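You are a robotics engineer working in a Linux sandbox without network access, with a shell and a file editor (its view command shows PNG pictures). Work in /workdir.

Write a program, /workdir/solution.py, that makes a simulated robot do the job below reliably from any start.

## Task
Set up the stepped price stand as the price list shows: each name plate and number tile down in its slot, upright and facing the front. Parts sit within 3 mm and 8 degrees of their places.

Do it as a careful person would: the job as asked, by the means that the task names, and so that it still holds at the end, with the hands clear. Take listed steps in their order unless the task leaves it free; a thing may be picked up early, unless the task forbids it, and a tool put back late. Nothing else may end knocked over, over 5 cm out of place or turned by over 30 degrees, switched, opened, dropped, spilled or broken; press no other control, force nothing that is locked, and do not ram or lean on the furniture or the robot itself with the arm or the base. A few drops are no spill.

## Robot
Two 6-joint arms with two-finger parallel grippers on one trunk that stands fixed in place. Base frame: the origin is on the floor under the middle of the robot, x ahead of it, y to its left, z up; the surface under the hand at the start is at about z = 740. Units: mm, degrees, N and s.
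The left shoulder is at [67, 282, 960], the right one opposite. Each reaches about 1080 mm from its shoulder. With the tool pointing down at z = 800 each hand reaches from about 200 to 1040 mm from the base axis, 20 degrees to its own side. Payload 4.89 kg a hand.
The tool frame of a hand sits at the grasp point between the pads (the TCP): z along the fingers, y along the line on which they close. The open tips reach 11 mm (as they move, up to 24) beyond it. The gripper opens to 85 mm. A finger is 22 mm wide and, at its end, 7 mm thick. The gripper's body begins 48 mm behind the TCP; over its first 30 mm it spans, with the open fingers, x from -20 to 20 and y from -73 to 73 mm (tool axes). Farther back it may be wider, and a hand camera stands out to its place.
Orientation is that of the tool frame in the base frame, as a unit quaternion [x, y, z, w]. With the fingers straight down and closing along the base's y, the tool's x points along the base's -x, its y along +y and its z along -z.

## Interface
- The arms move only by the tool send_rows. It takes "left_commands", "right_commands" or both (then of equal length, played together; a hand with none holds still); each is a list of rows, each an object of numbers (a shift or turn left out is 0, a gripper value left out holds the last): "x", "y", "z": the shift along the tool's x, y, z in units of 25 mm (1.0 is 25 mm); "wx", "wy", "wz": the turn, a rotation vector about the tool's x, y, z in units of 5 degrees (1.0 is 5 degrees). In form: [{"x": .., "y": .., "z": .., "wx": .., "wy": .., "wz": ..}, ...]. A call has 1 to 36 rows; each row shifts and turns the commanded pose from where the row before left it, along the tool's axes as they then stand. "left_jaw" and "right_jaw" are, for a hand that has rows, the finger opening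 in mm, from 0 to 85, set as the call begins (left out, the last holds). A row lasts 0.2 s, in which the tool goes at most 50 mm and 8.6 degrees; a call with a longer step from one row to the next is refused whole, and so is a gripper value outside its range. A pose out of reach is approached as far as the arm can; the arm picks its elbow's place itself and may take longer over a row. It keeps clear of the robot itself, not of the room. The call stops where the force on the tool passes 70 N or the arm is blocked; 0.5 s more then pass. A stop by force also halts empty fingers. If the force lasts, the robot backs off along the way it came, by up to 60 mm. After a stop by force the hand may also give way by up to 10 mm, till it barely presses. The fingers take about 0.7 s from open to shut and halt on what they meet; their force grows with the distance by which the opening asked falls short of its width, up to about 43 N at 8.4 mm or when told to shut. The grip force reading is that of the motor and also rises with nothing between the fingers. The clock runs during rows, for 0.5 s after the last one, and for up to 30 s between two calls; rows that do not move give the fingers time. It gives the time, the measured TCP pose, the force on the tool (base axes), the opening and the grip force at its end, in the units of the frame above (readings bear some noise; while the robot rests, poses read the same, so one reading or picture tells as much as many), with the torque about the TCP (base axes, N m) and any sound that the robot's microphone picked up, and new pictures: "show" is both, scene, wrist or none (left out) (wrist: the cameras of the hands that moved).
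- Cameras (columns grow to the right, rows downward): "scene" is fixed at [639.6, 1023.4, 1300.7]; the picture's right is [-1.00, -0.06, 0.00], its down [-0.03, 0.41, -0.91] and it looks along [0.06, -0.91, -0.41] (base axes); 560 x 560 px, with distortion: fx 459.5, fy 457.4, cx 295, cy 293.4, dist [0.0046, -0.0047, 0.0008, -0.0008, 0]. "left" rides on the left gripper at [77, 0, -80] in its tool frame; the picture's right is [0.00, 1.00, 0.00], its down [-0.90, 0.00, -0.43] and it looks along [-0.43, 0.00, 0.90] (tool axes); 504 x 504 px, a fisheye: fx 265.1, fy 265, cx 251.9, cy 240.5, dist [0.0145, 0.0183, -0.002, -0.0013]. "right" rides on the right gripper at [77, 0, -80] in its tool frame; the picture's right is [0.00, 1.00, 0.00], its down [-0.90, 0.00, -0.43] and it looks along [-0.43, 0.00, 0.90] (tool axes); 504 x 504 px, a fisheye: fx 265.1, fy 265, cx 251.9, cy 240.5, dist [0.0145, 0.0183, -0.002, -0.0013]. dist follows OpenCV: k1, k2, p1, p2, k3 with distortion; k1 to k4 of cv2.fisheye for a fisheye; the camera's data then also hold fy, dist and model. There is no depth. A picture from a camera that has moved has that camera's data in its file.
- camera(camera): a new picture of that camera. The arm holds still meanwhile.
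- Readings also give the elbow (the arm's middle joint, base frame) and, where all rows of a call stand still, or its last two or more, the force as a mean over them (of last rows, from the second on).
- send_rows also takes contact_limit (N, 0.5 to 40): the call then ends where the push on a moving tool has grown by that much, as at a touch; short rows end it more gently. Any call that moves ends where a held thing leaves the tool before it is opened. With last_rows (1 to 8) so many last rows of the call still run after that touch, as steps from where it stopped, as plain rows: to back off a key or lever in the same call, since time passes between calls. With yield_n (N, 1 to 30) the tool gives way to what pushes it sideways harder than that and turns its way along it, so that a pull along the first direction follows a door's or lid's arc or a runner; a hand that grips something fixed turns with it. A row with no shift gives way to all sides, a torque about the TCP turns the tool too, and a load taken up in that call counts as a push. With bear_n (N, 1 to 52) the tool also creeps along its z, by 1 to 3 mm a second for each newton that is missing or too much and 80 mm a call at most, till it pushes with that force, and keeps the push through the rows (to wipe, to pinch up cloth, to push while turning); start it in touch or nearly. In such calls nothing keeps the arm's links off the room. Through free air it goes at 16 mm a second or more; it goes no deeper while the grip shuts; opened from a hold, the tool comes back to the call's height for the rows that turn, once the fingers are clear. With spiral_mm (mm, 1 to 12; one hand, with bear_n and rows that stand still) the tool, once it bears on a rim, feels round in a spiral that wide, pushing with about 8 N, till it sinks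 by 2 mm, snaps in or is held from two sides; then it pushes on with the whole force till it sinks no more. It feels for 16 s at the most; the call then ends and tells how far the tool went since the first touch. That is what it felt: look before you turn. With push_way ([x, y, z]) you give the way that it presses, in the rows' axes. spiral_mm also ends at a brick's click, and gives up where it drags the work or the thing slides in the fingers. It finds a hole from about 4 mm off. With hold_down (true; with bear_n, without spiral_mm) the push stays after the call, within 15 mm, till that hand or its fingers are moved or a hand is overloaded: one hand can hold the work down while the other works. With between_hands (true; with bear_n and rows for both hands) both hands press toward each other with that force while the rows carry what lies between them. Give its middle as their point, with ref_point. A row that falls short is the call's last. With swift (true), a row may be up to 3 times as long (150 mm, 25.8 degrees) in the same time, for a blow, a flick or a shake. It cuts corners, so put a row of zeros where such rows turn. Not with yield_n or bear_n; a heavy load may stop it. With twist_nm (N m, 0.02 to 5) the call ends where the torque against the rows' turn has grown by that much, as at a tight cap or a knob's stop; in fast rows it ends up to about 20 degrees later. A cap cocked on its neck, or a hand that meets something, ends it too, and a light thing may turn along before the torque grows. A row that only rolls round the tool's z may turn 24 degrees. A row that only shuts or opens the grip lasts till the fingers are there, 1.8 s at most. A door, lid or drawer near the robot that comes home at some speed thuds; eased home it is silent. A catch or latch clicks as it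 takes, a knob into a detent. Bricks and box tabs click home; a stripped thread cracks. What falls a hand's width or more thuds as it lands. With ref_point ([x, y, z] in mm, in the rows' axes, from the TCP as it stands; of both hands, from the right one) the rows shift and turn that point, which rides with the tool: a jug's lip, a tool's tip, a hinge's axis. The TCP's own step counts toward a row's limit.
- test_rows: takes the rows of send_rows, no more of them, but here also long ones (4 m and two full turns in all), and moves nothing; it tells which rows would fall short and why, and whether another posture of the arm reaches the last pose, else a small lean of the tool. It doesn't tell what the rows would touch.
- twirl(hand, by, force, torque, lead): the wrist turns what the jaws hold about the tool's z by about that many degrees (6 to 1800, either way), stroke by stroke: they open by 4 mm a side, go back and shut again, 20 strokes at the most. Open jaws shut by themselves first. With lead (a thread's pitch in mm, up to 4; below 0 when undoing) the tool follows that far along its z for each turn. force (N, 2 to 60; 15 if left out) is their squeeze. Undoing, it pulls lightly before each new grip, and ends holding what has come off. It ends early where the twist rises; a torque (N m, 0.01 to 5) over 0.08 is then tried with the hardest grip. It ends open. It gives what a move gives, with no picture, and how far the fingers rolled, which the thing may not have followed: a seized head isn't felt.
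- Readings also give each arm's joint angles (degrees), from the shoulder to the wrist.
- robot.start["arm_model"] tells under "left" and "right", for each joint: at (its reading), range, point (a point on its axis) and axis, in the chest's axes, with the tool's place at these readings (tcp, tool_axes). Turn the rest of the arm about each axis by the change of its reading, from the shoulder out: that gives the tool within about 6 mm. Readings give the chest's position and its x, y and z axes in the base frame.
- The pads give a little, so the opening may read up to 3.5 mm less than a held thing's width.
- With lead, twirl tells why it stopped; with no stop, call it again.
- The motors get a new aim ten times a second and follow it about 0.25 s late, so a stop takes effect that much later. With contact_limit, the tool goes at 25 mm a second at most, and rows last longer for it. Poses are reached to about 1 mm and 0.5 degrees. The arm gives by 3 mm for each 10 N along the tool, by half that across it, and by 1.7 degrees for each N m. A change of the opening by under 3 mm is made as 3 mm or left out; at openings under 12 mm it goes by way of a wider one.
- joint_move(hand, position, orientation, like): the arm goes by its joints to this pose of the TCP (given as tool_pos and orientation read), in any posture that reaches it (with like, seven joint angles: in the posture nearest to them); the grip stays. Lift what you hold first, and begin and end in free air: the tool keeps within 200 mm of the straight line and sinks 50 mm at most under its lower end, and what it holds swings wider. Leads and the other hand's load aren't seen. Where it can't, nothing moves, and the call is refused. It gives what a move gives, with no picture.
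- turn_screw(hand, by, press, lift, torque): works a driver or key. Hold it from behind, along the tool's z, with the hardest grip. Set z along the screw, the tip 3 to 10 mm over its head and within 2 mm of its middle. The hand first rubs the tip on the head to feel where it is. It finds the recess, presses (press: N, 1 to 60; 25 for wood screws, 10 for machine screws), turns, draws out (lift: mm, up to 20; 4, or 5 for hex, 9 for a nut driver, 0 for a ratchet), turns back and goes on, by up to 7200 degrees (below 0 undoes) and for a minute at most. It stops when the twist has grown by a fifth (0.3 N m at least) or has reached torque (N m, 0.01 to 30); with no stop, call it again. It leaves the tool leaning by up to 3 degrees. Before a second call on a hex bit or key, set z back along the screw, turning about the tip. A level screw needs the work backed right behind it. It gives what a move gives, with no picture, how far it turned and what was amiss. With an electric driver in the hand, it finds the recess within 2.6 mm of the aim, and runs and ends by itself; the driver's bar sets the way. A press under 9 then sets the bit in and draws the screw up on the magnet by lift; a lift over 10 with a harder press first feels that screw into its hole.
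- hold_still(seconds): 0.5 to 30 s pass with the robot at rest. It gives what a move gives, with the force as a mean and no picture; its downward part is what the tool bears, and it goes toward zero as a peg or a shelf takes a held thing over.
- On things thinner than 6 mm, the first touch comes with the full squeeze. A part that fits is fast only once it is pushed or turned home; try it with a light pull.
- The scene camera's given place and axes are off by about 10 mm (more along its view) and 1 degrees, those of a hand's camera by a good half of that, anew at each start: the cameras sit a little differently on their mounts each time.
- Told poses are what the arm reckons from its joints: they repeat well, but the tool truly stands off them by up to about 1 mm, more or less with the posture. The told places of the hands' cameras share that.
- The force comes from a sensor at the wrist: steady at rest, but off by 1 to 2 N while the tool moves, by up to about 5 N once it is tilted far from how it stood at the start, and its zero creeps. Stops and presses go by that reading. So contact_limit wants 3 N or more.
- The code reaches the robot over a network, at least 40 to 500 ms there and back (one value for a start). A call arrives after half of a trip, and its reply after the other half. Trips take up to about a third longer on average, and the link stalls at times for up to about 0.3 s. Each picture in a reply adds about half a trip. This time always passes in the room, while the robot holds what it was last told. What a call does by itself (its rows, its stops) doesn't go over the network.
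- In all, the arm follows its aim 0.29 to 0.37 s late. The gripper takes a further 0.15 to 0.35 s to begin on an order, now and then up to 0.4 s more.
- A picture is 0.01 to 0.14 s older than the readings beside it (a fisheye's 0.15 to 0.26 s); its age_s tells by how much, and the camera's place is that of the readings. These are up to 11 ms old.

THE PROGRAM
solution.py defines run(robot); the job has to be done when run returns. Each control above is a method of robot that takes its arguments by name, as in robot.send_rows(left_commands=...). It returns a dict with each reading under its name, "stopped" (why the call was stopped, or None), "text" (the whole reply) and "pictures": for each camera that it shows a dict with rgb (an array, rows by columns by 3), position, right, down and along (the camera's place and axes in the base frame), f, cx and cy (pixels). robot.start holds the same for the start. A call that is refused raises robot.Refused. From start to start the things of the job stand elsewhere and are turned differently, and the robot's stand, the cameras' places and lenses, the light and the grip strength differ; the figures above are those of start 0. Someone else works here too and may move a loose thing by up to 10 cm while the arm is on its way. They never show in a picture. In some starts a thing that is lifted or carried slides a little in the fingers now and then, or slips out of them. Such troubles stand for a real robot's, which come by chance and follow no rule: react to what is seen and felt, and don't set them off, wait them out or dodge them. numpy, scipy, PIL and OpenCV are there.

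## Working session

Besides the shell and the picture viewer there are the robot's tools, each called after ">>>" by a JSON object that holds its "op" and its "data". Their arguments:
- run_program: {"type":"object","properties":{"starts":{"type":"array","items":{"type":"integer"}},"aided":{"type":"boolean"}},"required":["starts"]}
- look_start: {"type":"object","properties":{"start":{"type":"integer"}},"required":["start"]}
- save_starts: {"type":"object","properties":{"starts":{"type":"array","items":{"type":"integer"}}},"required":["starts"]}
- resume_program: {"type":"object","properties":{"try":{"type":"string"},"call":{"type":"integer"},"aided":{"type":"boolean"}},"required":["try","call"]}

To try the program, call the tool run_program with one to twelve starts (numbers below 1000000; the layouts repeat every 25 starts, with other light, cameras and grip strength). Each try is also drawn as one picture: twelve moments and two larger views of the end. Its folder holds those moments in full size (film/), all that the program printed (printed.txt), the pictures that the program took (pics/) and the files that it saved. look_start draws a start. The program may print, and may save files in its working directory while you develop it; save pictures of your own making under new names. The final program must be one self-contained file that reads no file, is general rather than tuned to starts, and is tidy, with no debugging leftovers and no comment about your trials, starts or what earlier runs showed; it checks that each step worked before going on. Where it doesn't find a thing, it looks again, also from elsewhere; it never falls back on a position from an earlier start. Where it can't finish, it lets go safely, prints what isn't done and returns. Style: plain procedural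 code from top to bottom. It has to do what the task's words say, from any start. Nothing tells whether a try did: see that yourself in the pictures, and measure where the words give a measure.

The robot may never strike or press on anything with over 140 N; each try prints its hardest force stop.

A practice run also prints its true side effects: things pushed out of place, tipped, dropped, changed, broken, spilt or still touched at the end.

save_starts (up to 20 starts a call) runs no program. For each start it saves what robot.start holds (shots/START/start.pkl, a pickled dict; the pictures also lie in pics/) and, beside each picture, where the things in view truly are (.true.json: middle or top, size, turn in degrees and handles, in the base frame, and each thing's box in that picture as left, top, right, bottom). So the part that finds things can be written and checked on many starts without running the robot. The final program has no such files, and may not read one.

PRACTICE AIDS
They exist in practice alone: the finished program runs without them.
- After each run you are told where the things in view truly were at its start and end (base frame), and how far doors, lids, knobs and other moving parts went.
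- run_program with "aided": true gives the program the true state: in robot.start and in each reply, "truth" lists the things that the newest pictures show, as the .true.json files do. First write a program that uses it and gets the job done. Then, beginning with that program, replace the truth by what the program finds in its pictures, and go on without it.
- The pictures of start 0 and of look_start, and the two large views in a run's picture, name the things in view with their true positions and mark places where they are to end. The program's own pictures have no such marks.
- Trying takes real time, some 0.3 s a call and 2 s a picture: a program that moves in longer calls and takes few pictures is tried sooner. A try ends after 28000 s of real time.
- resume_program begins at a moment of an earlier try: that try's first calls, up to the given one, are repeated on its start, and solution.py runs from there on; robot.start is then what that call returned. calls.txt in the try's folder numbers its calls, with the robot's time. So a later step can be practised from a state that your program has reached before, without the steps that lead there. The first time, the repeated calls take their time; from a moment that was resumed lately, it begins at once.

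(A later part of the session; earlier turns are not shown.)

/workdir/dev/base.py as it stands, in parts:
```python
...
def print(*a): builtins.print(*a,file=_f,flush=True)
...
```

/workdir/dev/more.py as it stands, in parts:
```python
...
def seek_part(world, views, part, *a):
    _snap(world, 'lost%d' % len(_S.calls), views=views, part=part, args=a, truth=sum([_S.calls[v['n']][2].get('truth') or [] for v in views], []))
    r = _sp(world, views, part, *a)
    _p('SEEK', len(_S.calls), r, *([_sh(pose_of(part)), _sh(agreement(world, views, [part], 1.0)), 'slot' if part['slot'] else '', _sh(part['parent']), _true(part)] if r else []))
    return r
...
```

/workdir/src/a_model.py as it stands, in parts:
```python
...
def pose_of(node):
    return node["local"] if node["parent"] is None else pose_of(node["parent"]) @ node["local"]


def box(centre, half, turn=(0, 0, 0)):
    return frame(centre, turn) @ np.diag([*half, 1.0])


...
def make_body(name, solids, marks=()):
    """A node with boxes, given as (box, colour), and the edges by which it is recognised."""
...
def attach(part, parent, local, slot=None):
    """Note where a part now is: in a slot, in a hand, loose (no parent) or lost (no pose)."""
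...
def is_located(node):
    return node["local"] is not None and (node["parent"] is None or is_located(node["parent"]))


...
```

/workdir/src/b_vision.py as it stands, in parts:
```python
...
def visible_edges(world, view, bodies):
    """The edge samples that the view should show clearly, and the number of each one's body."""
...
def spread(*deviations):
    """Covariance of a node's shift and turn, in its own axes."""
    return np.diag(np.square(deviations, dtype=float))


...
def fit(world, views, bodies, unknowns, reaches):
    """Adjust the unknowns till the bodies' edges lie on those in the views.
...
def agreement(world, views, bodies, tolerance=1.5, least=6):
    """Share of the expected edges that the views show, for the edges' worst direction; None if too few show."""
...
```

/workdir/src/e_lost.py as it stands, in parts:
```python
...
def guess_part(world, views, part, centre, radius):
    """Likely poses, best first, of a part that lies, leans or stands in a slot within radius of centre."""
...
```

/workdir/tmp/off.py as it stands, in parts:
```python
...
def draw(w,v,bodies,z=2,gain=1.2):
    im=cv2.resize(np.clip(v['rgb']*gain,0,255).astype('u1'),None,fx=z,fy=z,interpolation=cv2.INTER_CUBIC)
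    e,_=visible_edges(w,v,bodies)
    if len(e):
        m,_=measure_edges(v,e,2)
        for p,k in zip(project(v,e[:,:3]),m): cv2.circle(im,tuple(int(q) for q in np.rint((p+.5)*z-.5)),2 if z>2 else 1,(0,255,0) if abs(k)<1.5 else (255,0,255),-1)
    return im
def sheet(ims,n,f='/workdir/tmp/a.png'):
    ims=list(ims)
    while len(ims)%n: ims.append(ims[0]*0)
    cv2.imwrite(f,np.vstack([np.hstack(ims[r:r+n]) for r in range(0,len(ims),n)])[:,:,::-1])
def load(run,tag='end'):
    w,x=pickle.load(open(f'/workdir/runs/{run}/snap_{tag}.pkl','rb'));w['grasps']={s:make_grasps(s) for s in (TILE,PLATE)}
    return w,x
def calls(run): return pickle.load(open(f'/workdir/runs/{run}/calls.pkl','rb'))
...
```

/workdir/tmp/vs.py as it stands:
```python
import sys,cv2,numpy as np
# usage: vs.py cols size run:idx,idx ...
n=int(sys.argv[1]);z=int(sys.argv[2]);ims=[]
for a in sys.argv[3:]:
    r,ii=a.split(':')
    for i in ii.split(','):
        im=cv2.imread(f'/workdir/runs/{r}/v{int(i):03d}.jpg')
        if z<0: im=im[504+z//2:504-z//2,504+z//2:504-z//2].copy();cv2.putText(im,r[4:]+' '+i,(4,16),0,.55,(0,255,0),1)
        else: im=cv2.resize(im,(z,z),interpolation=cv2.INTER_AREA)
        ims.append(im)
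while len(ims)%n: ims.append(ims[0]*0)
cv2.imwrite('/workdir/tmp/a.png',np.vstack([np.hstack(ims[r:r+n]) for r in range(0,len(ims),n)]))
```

```bash
cd /workdir; grep -n -B6 -A1 -E "< grip.*grasp\(30.*= False" runs/013_start0/log.txt runs/013_start3/log.txt runs/013_start4/log.txt | grep -E "HOLD|grip|part_in|call" | cut -c10-200; python3 tmp/vs.py 4 -490 013_start4:401,471,476,481,485 013_start0:262,374 013_start3:401
```

```text
start0/log.txt-213-    < part_in_place  [view230] 3#6  = True 1.00 TRUE-est [ 0.1 -0.3 -0.7] tilt 90/90.3 t=599 cpu=0.0
start0/log.txt-216-    HOLD view233 True [848] tile rack 2.00  = 0.75 [848] plate rack far  = None [848] stand far  = None
start0/log.txt-217-    < part_in_place  [view233] 3#6  = True 0.54 TRUE-est [ 0.1 -0.2 -0.2] tilt 90/90.4 t=619 cpu=0.0
start0/log.txt:218:  < grip  left 3#6 grasp(30.0 [ -0. -26.   2. -69. -69. -69.])  = False jaw 40.0 lean 1 t=628 cpu=0.1
start0/log.txt-252-    HOLD view269 False [969] tile rack 2.00  = 0.57 [969] plate rack far  = None [969] stand far  = None
start0/log.txt:253:  < grip  left 3#6 grasp(30.0 [  -0.  -22.   28. -101. -101.  -42.])  = False jaw 85.0 lean 6 t=739 cpu=0.6
start0/log.txt-352-    HOLD view382 False [970] tile rack 2.00  = 0.64 [970] plate rack far  = None [970] stand far  = None
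start0/log.txt:353:  < grip  left 1#3 grasp(30.0 [  0.  22.  28. 101. 101. -42.])  = False jaw 84.8 lean 1 t=1032 cpu=0.6
start0/log.txt-512-    HOLD view565 False [850] tile rack 2.00  = 0.52 [850] plate rack far  = None [850] stand far  = None
start0/log.txt:513:  < grip  right 9#13 grasp(30.0 [  0.  26.  -2.  69. -69.  69.])  = False jaw 84.8 lean 5 t=1514 cpu=0.6
start0/log.txt-515-    HOLD view571 True [972] tile rack 2.00  = 0.70 [972] plate rack far  = None [972] stand far  = 1.00
start0/log.txt-516-    HOLD view573 True [849] tile rack 2.00  = 0.58 [849] plate rack far  = None [849] stand far  = None
start0/log.txt-517-    < part_in_place  [view573] 9#13  = True 1.00 TRUE-est [-0.8  0.4  1. ] tilt 90/89.4 t=1548 cpu=0.0
start0/log.txt:518:  < grip  right 9#13 grasp(30.0 [  0.  26.  -2.  69. -69.  69.])  = False jaw 40.0 lean 1 t=1556 cpu=0.2
start0/log.txt-544-    HOLD view597 False [971] tile rack 2.00  = 0.64 [971] plate rack far  = None [971] stand far  = 0.96
start0/log.txt:545:  < grip  right 9#13 grasp(30.0 [   0.   22.   28.  101. -101.   42.])  = False jaw 85.0 lean 3 t=1629 cpu=0.6
start3/log.txt-331-    HOLD view314 False [847] tile rack 2.00  = 0.56 [847] plate rack far  = None [847] stand far  = None
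start3/log.txt:332:  < grip  left 0#1 grasp(30.0 [ -0. -26.   2. -69. -69. -69.])  = False jaw 84.8 lean 8 t=800 cpu=0.6
start3/log.txt-334-    HOLD view320 True [970] tile rack 2.00  = 0.95 [970] plate rack far  = None [970] stand far  = None
start3/log.txt-335-    HOLD view322 True [848] tile rack 2.00  = 0.94 [848] plate rack far  = None [848] stand far  = None
start3/log.txt-336-    < part_in_place  [view322] 0#1  = True 1.00 TRUE-est [ 0.9 -0.9  0.2] tilt 90/89.7 t=838 cpu=0.0
start3/log.txt-337-    ! call 324  stopped in row 1 (left hand): the held thing left the tool; the comman  [486.3, -102.1, 787.8] [0.0, 0.6, 1.6] 0.0
start3/log.txt:338:  < grip  left 0#1 grasp(30.0 [ -0. -26.   2. -69.  69.  69.])  = False jaw 39.9 lean 0 t=846 cpu=0.2
start4/log.txt-177-    < part_in_place  [view180] 5#8  = True 0.84 TRUE-est [0.3 0.9 0.9] tilt 90/89.6 t=556 cpu=0.0
start4/log.txt-180-    HOLD view183 True [968] tile rack 2.00  = 0.78 [968] plate rack far  = None [968] stand far  = 0.92
start4/log.txt-181-    HOLD view185 True [846] tile rack 2.00  = 0.85 [846] plate rack far  = None [846] stand far  = None
start4/log.txt-182-    < part_in_place  [view185] 5#8  = True 0.92 TRUE-est [ 0.2  0.7 -0.3] tilt 90/89.9 t=575 cpu=0.0
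start4/log.txt:183:  < grip  left 5#8 grasp(30.0 [  0.  26.  -2.  69.  69. -69.])  = False jaw 40.0 lean 0 t=585 cpu=0.1
```

View /workdir/tmp/a.png

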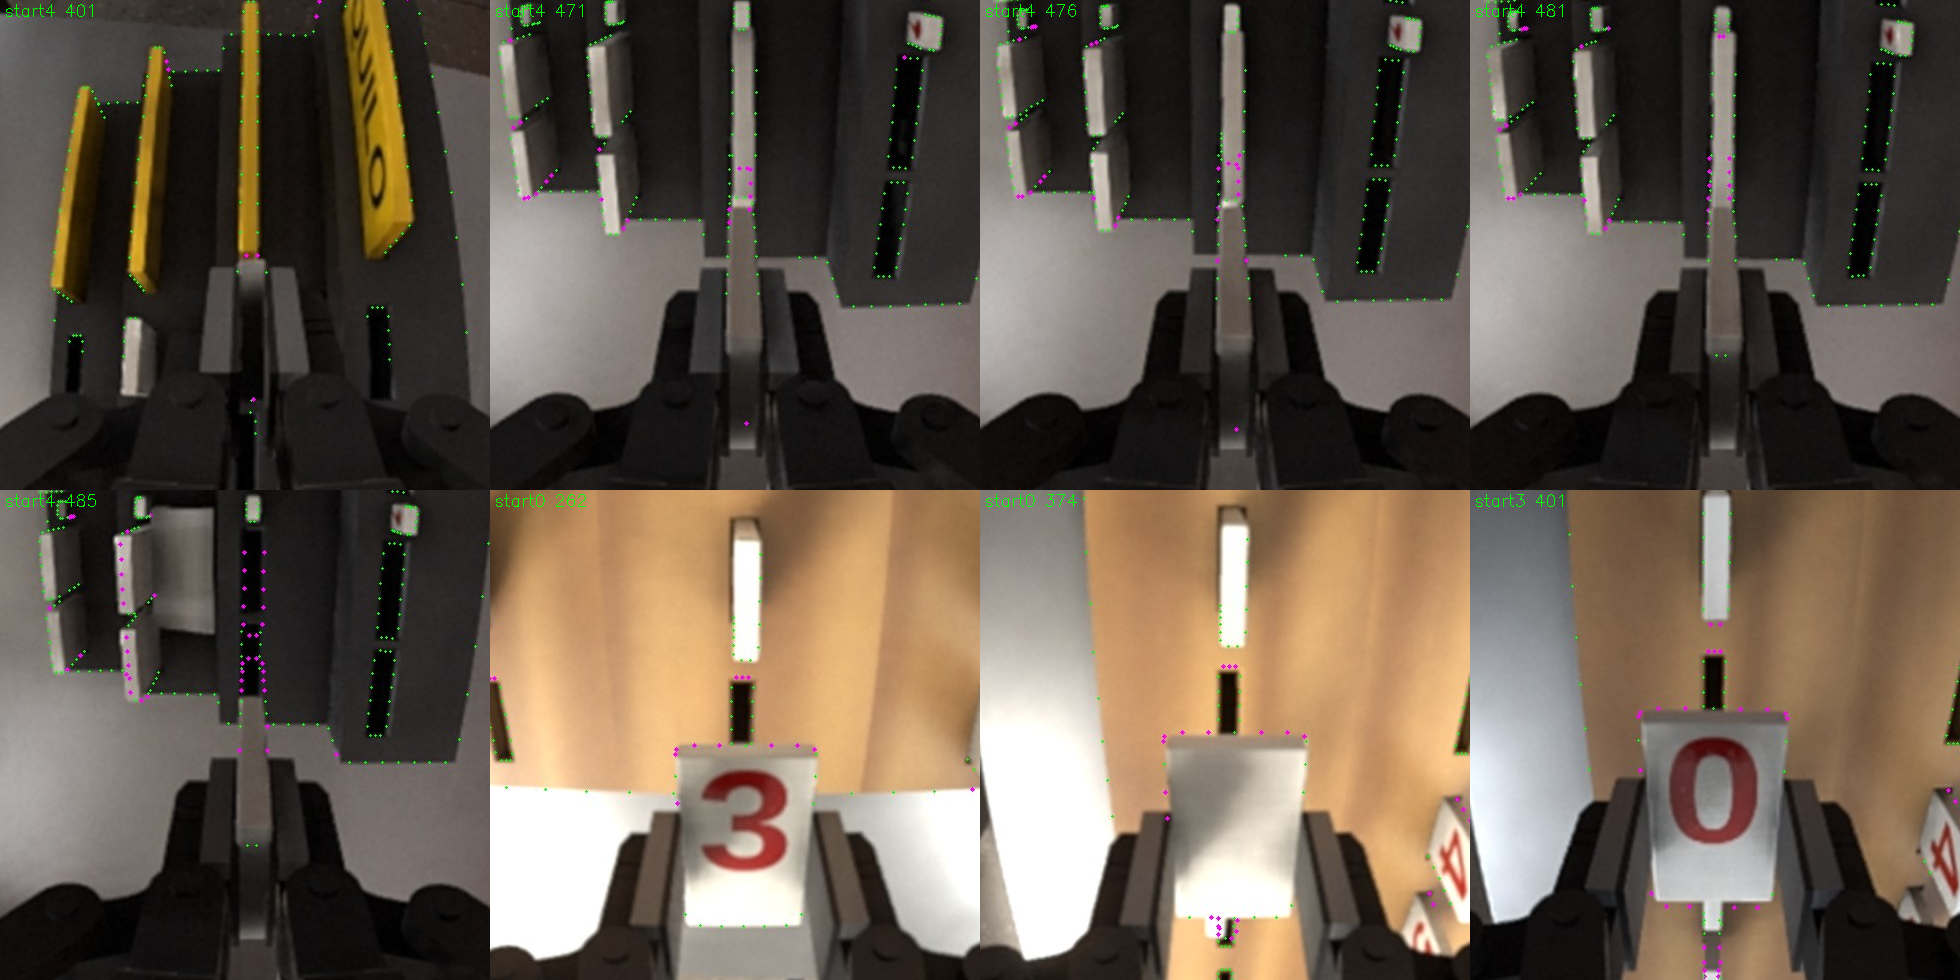

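```bash
cd /workdir && grep -n -A32 "> set_part  5#9" runs/013_start4/log.txt | cut -c1-200 | head -16;  grep -n -A22 "INHAND view471" runs/013_start4/log.txt | cut -c1-200; python3 - <<'E'
exec(open('tmp/off.py').read())
C=calls('013_start4')
for n in range(425,495):
    r=C[n][2]
    if r.get('truth'):
        print(n,[(t['name'][7:11],t['centre'],t['tilt']) for t in r['truth'] if ('five' in t['name'] or 'zero' in t['name']) and t['centre'][1]>560], r['left_tool_pos'])
E
```

```text
351:> set_part  5#9 rest(stand [ 90.  13. 102.   0.   0.   0.]) 
352-  < plan_move  5#9 rest(stand [ 90.  13. 102.   0.   0.   0.])  = [left,grasp(6.0 [ -0.   0.  18.   0. 180.   0.]),rest(stand [ 90.  13. 102.   0.   0.   0.])]  t=1266 cpu=0.5
353-    HOLD view422 True [852] tile rack 2.00  = 0.97 [852] plate rack far  = None [852] stand far  = None
354-    < part_in_place  [view422] 5#9  = True 0.69 TRUE-est [10.1  0.2 -1.2] tilt 61/0.0 t=1274 cpu=0.0
355-  < grip  left 5#9 grasp(6.0 [ -0.   0.  18.   0. 180.   0.])  = True jaw 5.9 lean 0 t=1280 cpu=0.1
356-    HOLD view427 True [970] tile rack far  = None [970] plate rack far  = None [970] stand 2.00  = 0.92
357-    HOLD view429 True [923] tile rack far  = None [923] plate rack far  = None [923] stand 2.00  = 0.89
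358-    INHAND view429 0.53 [  0.8  -0.2 -10.8  -0.1  -1.2   0. ] 
359-    < part_in_place  [view433] 5#9  = True 0.68  t=1302 cpu=0.0
360-  < put_down  left rest(stand [ 90.  13. 102.   0.   0.   0.]) 6.00  = True  t=1302 cpu=0.3
361-< set_part = True  t=1302 cpu=0.9
362-> set_part  0#1 rest(stand [126.  13. 102.   0.   0.   0.]) 
363-  < plan_move  0#1 rest(stand [126.  13. 102.   0.   0.   0.])  = [left,grasp(6.0 [  8.   0.  24.   0. 180.   0.]),rest(stand [126.  13. 102.   0.   0.   0.])]  t=1302 cpu=0.4
364-    HOLD view436 True [859] tile rack 2.00  = 0.82 [859] plate rack far  = None [859] stand far  = None
365-    < part_in_place  [view436] 0#1  = True 0.93 TRUE-est [-0.5  0.6 -0.4] tilt 0/0.1 t=1309 cpu=0.0
366-  < grip  left 0#1 grasp(6.0 [  8.   0.  24.   0. 180.   0.])  = True jaw 5.9 lean 0 t=1315 cpu=0.1
390:    INHAND view471 0.78 [-0.2  0.2 -7.2 -0.  -0.8 -0.1] TRUE-est [-0.2 -0.2  7.2] tilt 0/1.2
391-    ! call 472  stopped in row 6 (left hand): the force on the tool changed by as much  [613.8, 599.3, 914.5] [0.8, 2.1, 2.1] 5.9
392-    HOLD view474 True [969] tile rack far  = None [969] plate rack far  = None [969] stand 2.00  = 0.95
393-    HOLD view476 True [928] tile rack far  = None [928] plate rack far  = None [928] stand 2.00  = 0.89
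394-    INHAND view476 0.77 [ 0.1 -0.1  2.  -0.  -0.1  0. ] TRUE-est [ 0.  -0.6  5.2] tilt 1/0.2
395-    ! call 477  stopped in row 10 (left hand): the force on the tool changed by as muc  [614.4, 599.7, 908.1] [1.6, 1.0, 2.1] 5.9
396-    HOLD view479 True [969] tile rack far  = None [969] plate rack far  = None [969] stand 2.00  = 0.94
397-    HOLD view481 True [927] tile rack far  = None [927] plate rack far  = None [927] stand 2.00  = 0.90
398-    INHAND view481 0.92 [ -0.5   0.  -24.6   0.3  -0.3  -0. ] 
399-    ! call 482  stopped in row 9 (left hand): the force on the tool changed by as much  [614.4, 599.5, 908.7] [1.2, 1.2, 0.8] 5.9
400-    ! call 483 SPIRAL   [612.1, 597.5, 905.2] [3.6, 1.2, 7.2] 5.9
401-    HOLD view485 True [948] tile rack far  = None [948] plate rack far  = None [948] stand 2.00  = 0.88
402-    INHAND view485 0.22 [ 0.  0.  0.  0. -0. -0.] 
403-    < part_in_place  [view489] 0#1  = True 1.00 TRUE-est [ 0.5 -0.5 -0.2] tilt 0/0.2 t=1466 cpu=0.0
404-  < put_down  left rest(stand [126.  13. 102.   0.   0.   0.]) 6.00  = True  t=1466 cpu=0.9
405-< set_part = True TRUE-est [ 0.5 -0.5 -0.2] tilt 0/0.2 t=1466 cpu=12.3
406-> set_part  6#10 rest(stand [  6.  58. 134.   0.   0.   0.]) 
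407-  < plan_move  6#10 rest(stand [  6.  58. 134.   0.   0.   0.])  = [left,grasp(6.0 [ -0.   0.  18.   0. 180.   0.]),rest(stand [  6.  58. 134.   0.   0.   0.])]  t=1466 cpu=0.4
408-    HOLD view492 True [969] tile rack 2.00  = 0.82 [969] plate rack far  = None [969] stand far  = 0.80
409-    HOLD view494 True [852] tile rack 2.00  = 0.66 [852] plate rack far  = None [852] stand far  = None
410-    < part_in_place  [view494] 6#10  = True 0.93 TRUE-est [-0.4 -0.1 -0.1] tilt 0/0.1 t=1478 cpu=0.0
411-  < grip  left 6#10 grasp(6.0 [ -0.   0.  18.   0. 180.   0.])  = True jaw 5.9 lean 0 t=1483 cpu=0.1
412-    HOLD view499 True [952] tile rack far  = None [952] plate rack far  = 0.90 [952] stand 2.00  = 0.75
425 [] [473.7, 121.8, 852.6]
426 [('five', [586.0, 596.0, 951.0], 61)] [576.2, 594.7, 970.4]
427 [] [576.2, 594.4, 970.3]
428 [] [576.1, 593.6, 923.2]
429 [] [576.3, 593.7, 923.4]
430 [] [576.9, 593.9, 870.4]
431 [] [576.8, 593.9, 870.4]
432 [] [576.5, 594.2, 931.8]
433 [] [576.6, 594.2, 932.4]
434 [] [576.6, 594.2, 932.4]
435 [] [364.9, 259.7, 859.6]
436 [] [365.2, 259.6, 859.7]
437 [] [364.9, 259.5, 797.1]
438 [] [364.9, 259.5, 797.1]
439 [] [364.7, 259.3, 858.9]
440 [] [402.8, 313.9, 970.1]
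441 [] [402.8, 313.8, 970.0]
442 [] [402.8, 313.8, 970.0]
443 [] [487.2, 268.1, 980.9]
444 [] [487.1, 268.1, 980.9]
445 [] [487.1, 268.1, 980.9]
446 [] [389.6, 349.0, 996.2]
447 [] [389.7, 348.9, 996.2]
448 [] [349.0, 255.0, 987.9]
449 [] [349.0, 255.1, 988.0]
450 [] [486.2, 208.3, 972.9]
451 [] [486.0, 208.5, 972.9]
452 [] [514.1, 354.6, 878.0]
453 [] [514.0, 354.5, 878.1]
454 [] [372.7, 332.2, 913.4]
455 [] [372.7, 332.2, 913.4]
456 [] [402.5, 203.9, 880.8]
457 [] [402.6, 203.9, 880.9]
458 [] [495.3, 332.1, 888.4]
459 [] [495.2, 332.0, 888.4]
460 [] [495.2, 332.0, 888.4]
461 [] [397.3, 319.4, 969.9]
462 [] [397.3, 319.5, 969.8]
463 [] [397.6, 320.2, 864.3]
464 [] [397.5, 320.2, 864.5]
465 [] [398.5, 319.8, 801.9]
466 [] [398.3, 319.8, 801.8]
467 [] [397.6, 319.9, 863.8]
468 [('zero', [612.0, 598.0, 952.0], 0)] [612.7, 598.1, 969.7]
469 [('zero', [612.0, 598.0, 952.0], 0)] [612.6, 597.9, 969.8]
470 [('zero', [612.0, 599.0, 905.0], 0)] [612.8, 599.0, 922.9]
471 [('zero', [612.0, 599.0, 905.0], 0)] [612.7, 599.0, 922.9]
472 [('zero', [613.0, 599.0, 897.0], 1)] [613.8, 599.3, 914.5]
473 [('zero', [612.0, 600.0, 952.0], 2)] [612.7, 599.8, 970.4]
474 [('zero', [612.0, 600.0, 952.0], 2)] [612.8, 599.8, 970.3]
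475 [('zero', [612.0, 599.0, 911.0], 1)] [612.5, 599.0, 929.0]
476 [('zero', [612.0, 599.0, 911.0], 1)] [612.7, 599.5, 928.9]
477 [('zero', [614.0, 600.0, 890.0], 1)] [614.4, 599.7, 908.1]
478 [('zero', [611.0, 599.0, 952.0], 1)] [611.7, 599.6, 970.0]
479 [('zero', [611.0, 599.0, 952.0], 1)] [611.7, 599.7, 970.0]
480 [('zero', [611.0, 600.0, 910.0], 1)] [611.8, 599.5, 927.4]
481 [('zero', [611.0, 600.0, 910.0], 1)] [611.9, 599.6, 927.5]
482 [('zero', [614.0, 600.0, 891.0], 1)] [614.4, 599.5, 908.7]
483 [('zero', [611.0, 597.0, 887.0], 2)] [612.1, 597.5, 905.2]
484 [('zero', [612.0, 599.0, 932.0], 2)] [612.5, 599.5, 949.4]
485 [('zero', [612.0, 599.0, 932.0], 2)] [612.5, 599.5, 949.4]
486 [('zero', [613.0, 599.0, 868.0], 2)] [613.5, 599.4, 886.3]
487 [('zero', [612.0, 599.0, 842.0], 0)] [613.5, 599.3, 886.3]
488 [('zero', [612.0, 599.0, 842.0], 0)] [613.5, 599.2, 948.7]
489 [('zero', [612.0, 599.0, 842.0], 0)] [613.4, 599.2, 948.4]
490 [('zero', [612.0, 599.0, 842.0], 0)] [613.4, 599.2, 948.4]
491 [('zero', [612.0, 599.0, 842.0], 0)] [534.3, 344.1, 969.2]
492 [('zero', [612.0, 599.0, 842.0], 0)] [534.3, 344.3, 969.2]
493 [('zero', [612.0, 599.0, 842.0], 0)] [534.3, 343.4, 852.4]
494 [('zero', [612.0, 599.0, 842.0], 0)] [534.2, 343.4, 852.5]
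```

```bash
cd /workdir && python3 tmp/vs.py 3 -600 013_start4:393,396,422,429,433 013_start0:686
```

```text
(no output)
```

View /workdir/tmp/a.png

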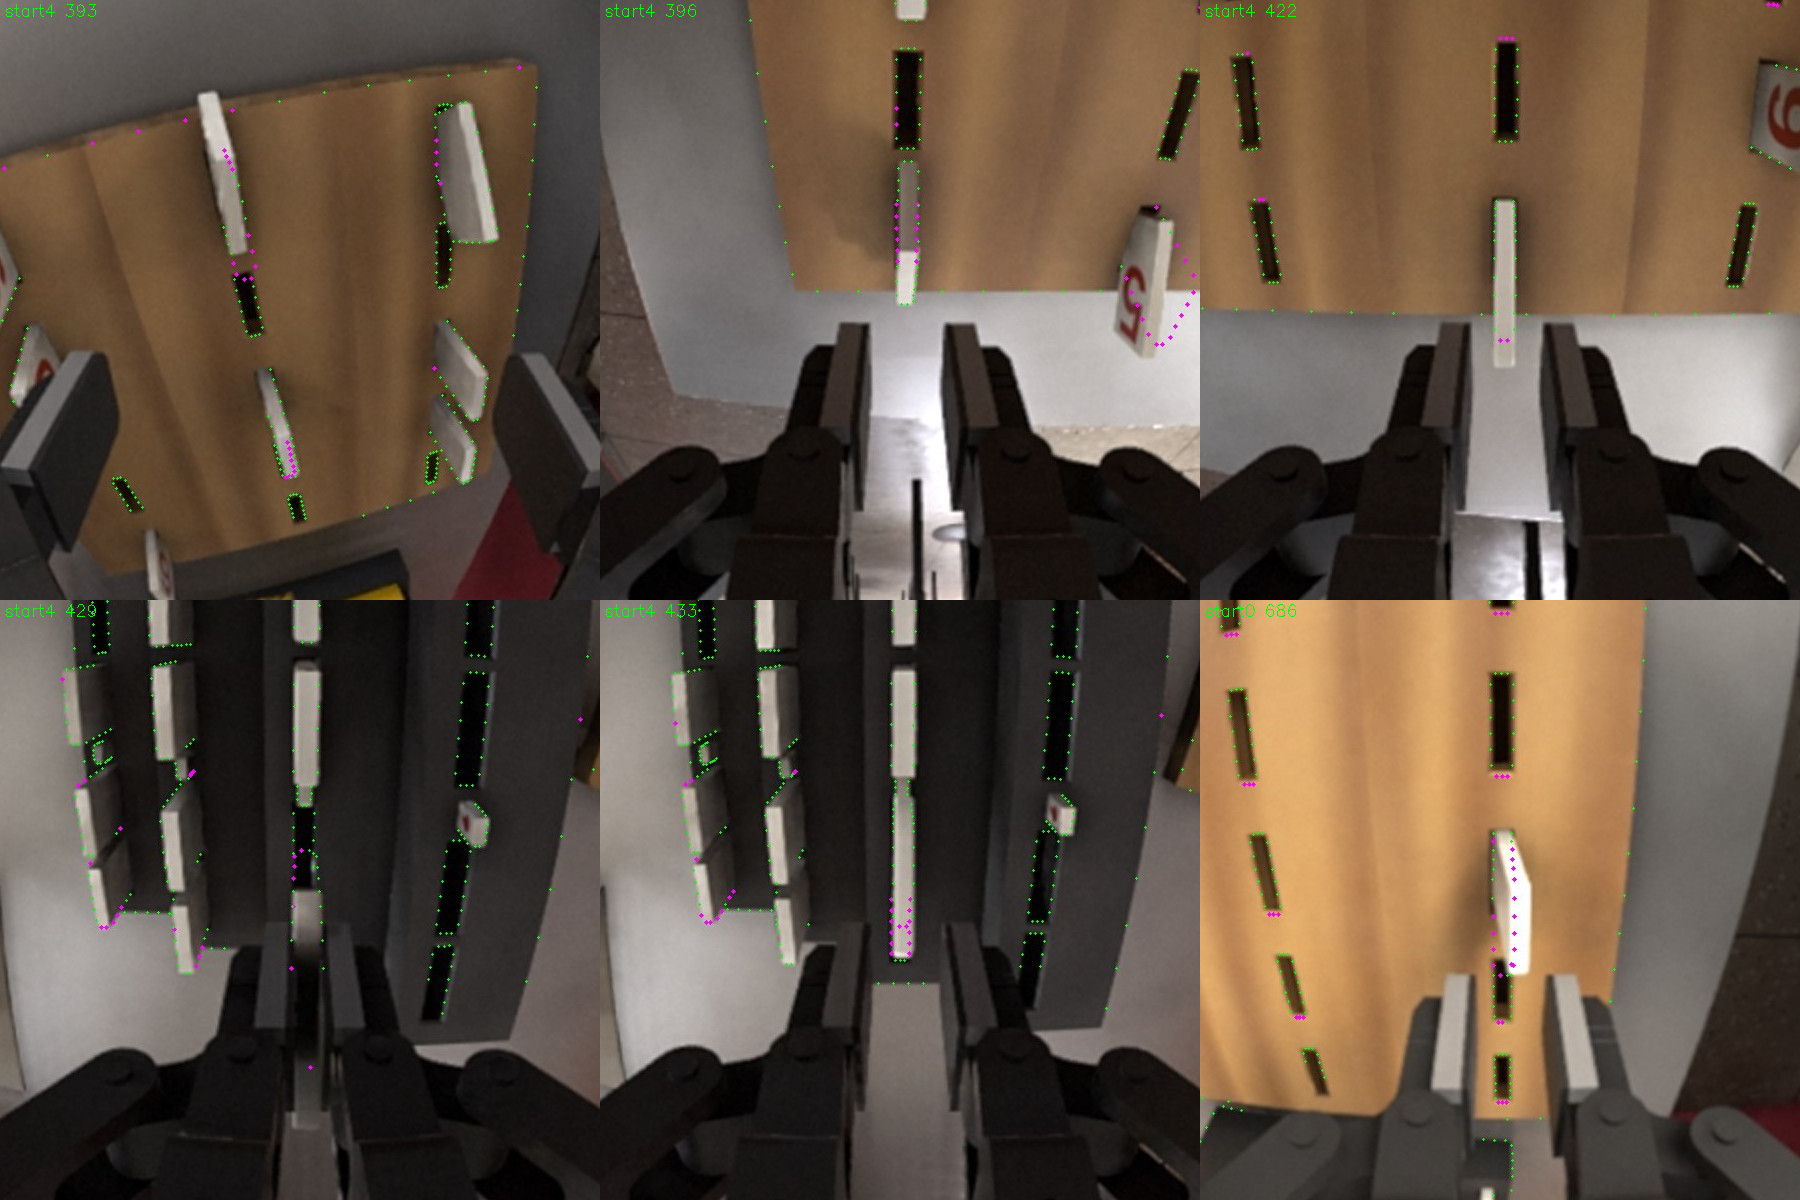

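```bash
cd /workdir && cat > tmp/t21.py <<'E'
exec(open('tmp/off.py').read())
if len(sys.argv)>2: exec(sys.argv[2])
_ag=agreement
out=[];oth=[]
for f in sorted(sum([glob.glob(f'runs/{g}/snap_lost*.pkl') for g in sys.argv[1].split(',')],[])):
    run,tag=f.split('/')[1],f.split('snap_')[1][:-4]
    if run=='013_start0' and int(tag[4:])>700: continue
    w,x=load(run,tag);p=x['part'];V=x['views'];a=x.get('args',(p['last_seen'],180))
    if a[1]<100: continue
    T={tuple(t['centre']):t for t in x['truth'] or [] if sorted(t['size'])==sorted(2*np.array(p['size']))}
    T=[t for t in T.values() if min(norm(pose_of(q)[:3,3]-t['centre']) for q in w['parts'] if is_located(q))>4]
    r=seek_part(w,V,p,*a)
    o=[agreement(w,V,[q],1.5,25) for q in w['parts'] if is_located(q) and q is not p and norm(pose_of(q)[:2,3]-a[0][:2])<180];o=sorted(k for k in o if k is not None)
    s=f"{run[1:3]}_{run[9:]}:{tag[4:]} T{[(int(norm(t['centre'][:2]-a[0][:2])),t['tilt']) for t in T]} oth{np.round(o[:3],2)} "
    if r:
        s+='found d=%.1f ag=%.2f z=%d'%(min([norm(pose_of(p)[:3,3]-t['centre']) for t in T],default=-1),agreement(w,V,[p],1.0),pose_of(p)[2,3])
        q=make_body('tile',[(box((0,0,0),p['size']),p['colours'][0])]);q.update(size=p['size'],slot=None);w['parts'].append(q)
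        if seek_part(w,V,q,*a): s+=' PHANTOM %s %.2f'%(pose_of(q)[:3,3].round(),agreement(w,V,[q],1.0))
    else: s+='NOT FOUND'
    print(s,flush=True)
E
(python3 tmp/t21.py '012_*,013_*' > tmp/o1.txt &  python3 tmp/t21.py '012_*,013_*' 'CHANNELS[1,1]=(-0.9,0,0.5)' > tmp/o2.txt; wait); cat tmp/o1.txt; echo; cat tmp/o2.txt
```

```text
12_3:350 T[(24, 90)] oth[0.95 1.  ] found d=0.4 ag=0.82 z=761
12_3:368 T[(303, 90)] oth[0.74 0.79 0.88] NOT FOUND
12_51:147 T[] oth[0.63 0.9  0.95] found d=-1.0 ag=0.81 z=736 PHANTOM [329. -73. 735.] 0.90
13_0:120 T[] oth[0.26 0.47 0.52] found d=-1.0 ag=0.93 z=773
13_0:209 T[(22, 90)] oth[0.53 0.58 0.74] found d=0.3 ag=0.77 z=760
13_0:247 T[(26, 90)] oth[0.84 0.9  0.92] found d=0.4 ag=0.88 z=760
13_0:349 T[(9, 90)] oth[0.12 0.87 0.92] found d=0.4 ag=0.82 z=760
13_0:533 T[(54, 90)] oth[0.22] found d=0.5 ag=0.78 z=761
13_0:587 T[(3, 90)] oth[0.07 0.94 1.  ] found d=1.0 ag=0.83 z=761
13_0:696 T[(2, 6)] oth[] found d=2.2 ag=0.12 z=772
13_1:112 T[(41, 90)] oth[0.92 0.96] NOT FOUND
13_1:120 T[(41, 90)] oth[0.98 0.98] found d=1.8 ag=0.60 z=760
13_3:101 T[(48, 0)] oth[0.56 1.  ] found d=2.3 ag=0.86 z=783
13_3:280 T[(30, 90)] oth[0.71 0.76 0.79] found d=1.6 ag=0.64 z=760
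13_3:336 T[(11, 90)] oth[0.76 0.79 0.82] found d=0.8 ag=0.74 z=761
13_3:378 T[(8, 90)] oth[0.78 0.79 0.8 ] found d=0.8 ag=0.78 z=760
13_4:145 T[(74, 90), (61, 60)] oth[0.29 0.82 0.84] found d=1.7 ag=0.60 z=762
13_4:161 T[(74, 90)] oth[0.08 0.81 0.89] found d=2.4 ag=0.79 z=763
13_4:199 T[(0, 90)] oth[0.81 0.87 0.9 ] found d=0.6 ag=0.76 z=760
13_4:308 T[(2, 0)] oth[0.74 0.81 0.84] NOT FOUND
13_4:316 T[(2, 0)] oth[0.76 0.84 0.86] found d=0.4 ag=0.79 z=784
13_4:386 T[(9, 64), (90, 61)] oth[0.08 0.94 0.95] found d=0.8 ag=0.93 z=770 PHANTOM [289. -34. 737.] 0.58
13_4:452 T[(1, 0)] oth[0.58 0.69 0.82] found d=0.3 ag=0.93 z=784

12_3:350 T[(24, 90)] oth[1. 1.] found d=0.4 ag=0.82 z=761
12_3:368 T[(303, 90)] oth[0.74 0.79 0.92] NOT FOUND
12_51:147 T[] oth[0.66 0.92 0.96] found d=-1.0 ag=1.00 z=734 PHANTOM [512.  77. 772.] 0.66
13_0:120 T[] oth[0.25 0.56 0.65] found d=-1.0 ag=0.93 z=773
13_0:209 T[(22, 90)] oth[0.67 0.82 0.86] found d=0.3 ag=0.77 z=760
13_0:247 T[(26, 90)] oth[0.9  0.92 0.93] found d=0.4 ag=0.88 z=760
13_0:349 T[(9, 90)] oth[0.23 0.89 0.94] found d=0.4 ag=0.84 z=760
13_0:533 T[(54, 90)] oth[0.77] found d=0.5 ag=0.78 z=761 PHANTOM [450. -67. 773.] 0.96
13_0:587 T[(3, 90)] oth[0.42 0.94 1.  ] found d=1.0 ag=0.85 z=761
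13_0:696 T[(2, 6)] oth[] found d=2.2 ag=0.13 z=772
13_1:112 T[(41, 90)] oth[0.92 0.96] NOT FOUND
13_1:120 T[(41, 90)] oth[0.98 0.98] found d=1.8 ag=0.60 z=760
13_3:101 T[(48, 0)] oth[0.56 1.  ] found d=2.3 ag=0.86 z=783
13_3:280 T[(30, 90)] oth[0.76 0.85 0.92] found d=1.1 ag=0.83 z=760
13_3:336 T[(11, 90)] oth[0.78 0.89 0.9 ] found d=0.7 ag=0.74 z=761
13_3:378 T[(8, 90)] oth[0.8  0.85 0.92] found d=0.8 ag=0.78 z=760
13_4:145 T[(74, 90), (61, 60)] oth[0.29 0.83 0.88] found d=0.5 ag=0.64 z=761
13_4:161 T[(74, 90)] oth[0.08 0.81 0.9 ] found d=0.6 ag=0.80 z=760
13_4:199 T[(0, 90)] oth[0.88 0.91 0.95] found d=3.3 ag=0.79 z=764
13_4:308 T[(2, 0)] oth[0.86 0.92 0.92] NOT FOUND
13_4:316 T[(2, 0)] oth[0.87 0.88 0.92] found d=0.3 ag=0.89 z=784
13_4:386 T[(9, 64), (90, 61)] oth[0.08 0.98 1.  ] found d=0.8 ag=0.93 z=770 PHANTOM [289. -34. 738.] 0.62
13_4:452 T[(1, 0)] oth[0.78 0.83 0.95] found d=0.3 ag=0.93 z=784
```

```bash
cd /workdir && cat > tmp/t22.py <<'E'
exec(open('tmp/off.py').read())
ims=[]
for run,tag in eval(sys.argv[1]):
    w,x=load(run,'lost%d'%tag);p=x['part'];V=x['views'];a=x.get('args',(p['last_seen'],180))
    res=[]
    for pose in guess_part(w,V,p,*a)[:10]:
        attach(p,None,pose);fit(w,V,[p],[(p,pose,spread(3,3,3,8,8,8))],(4,3,3,2,2,1.5))
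        res.append((agreement(w,V,[p],1.0) or 0,p['local']))
        if len(res)<5: print(run,pose[:3,3].round(),p['local'][:3,3].round(),round(res[-1][0],2),[len(visible_edges(w,v,[p])[0]) for v in V])
    p['local']=max(res,key=lambda r:r[0])[1]
    ims+=[cv2.resize(draw(w,v,[p],3),(490,490),interpolation=cv2.INTER_AREA) for v in V[:4]]
sheet(ims,4)
E
python3 tmp/t22.py "[('012_start51',147),('013_start1',112),('013_start4',308)]"
```

```text
012_start51 [512.  78. 777.] [511.  78. 772.] 0.74 [19, 19, 19, 19]
012_start51 [512.  77. 777.] [512.  77. 772.] 0.72 [19, 19, 19, 19]
012_start51 [512.  77. 776.] [512.  77. 772.] 0.72 [19, 19, 19, 19]
012_start51 [512.  77. 777.] [511.  78. 772.] 0.72 [19, 19, 19, 19]
013_start1 [609. 912. 759.] [611. 911. 761.] 0.47 [38, 38, 38, 38]
013_start1 [609. 911. 759.] [611. 911. 761.] 0.43 [38, 38, 38, 38]
013_start1 [608. 912. 766.] [611. 911. 761.] 0.42 [38, 38, 38, 38]
013_start1 [607. 927. 759.] [608. 928. 762.] 0.1 [38, 36, 38, 38]
013_start4 [465. 325. 783.] [465. 326. 783.] 0.88 [28, 28, 28, 28]
013_start4 [416. 463. 812.] [415. 465. 807.] 0.17 [27, 27, 26, 26]
013_start4 [475. 327. 780.] [474. 328. 781.] 0.25 [28, 28, 14, 28]
013_start4 [454. 324. 779.] [454. 326. 780.] 0.28 [19, 28, 28, 27]
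```

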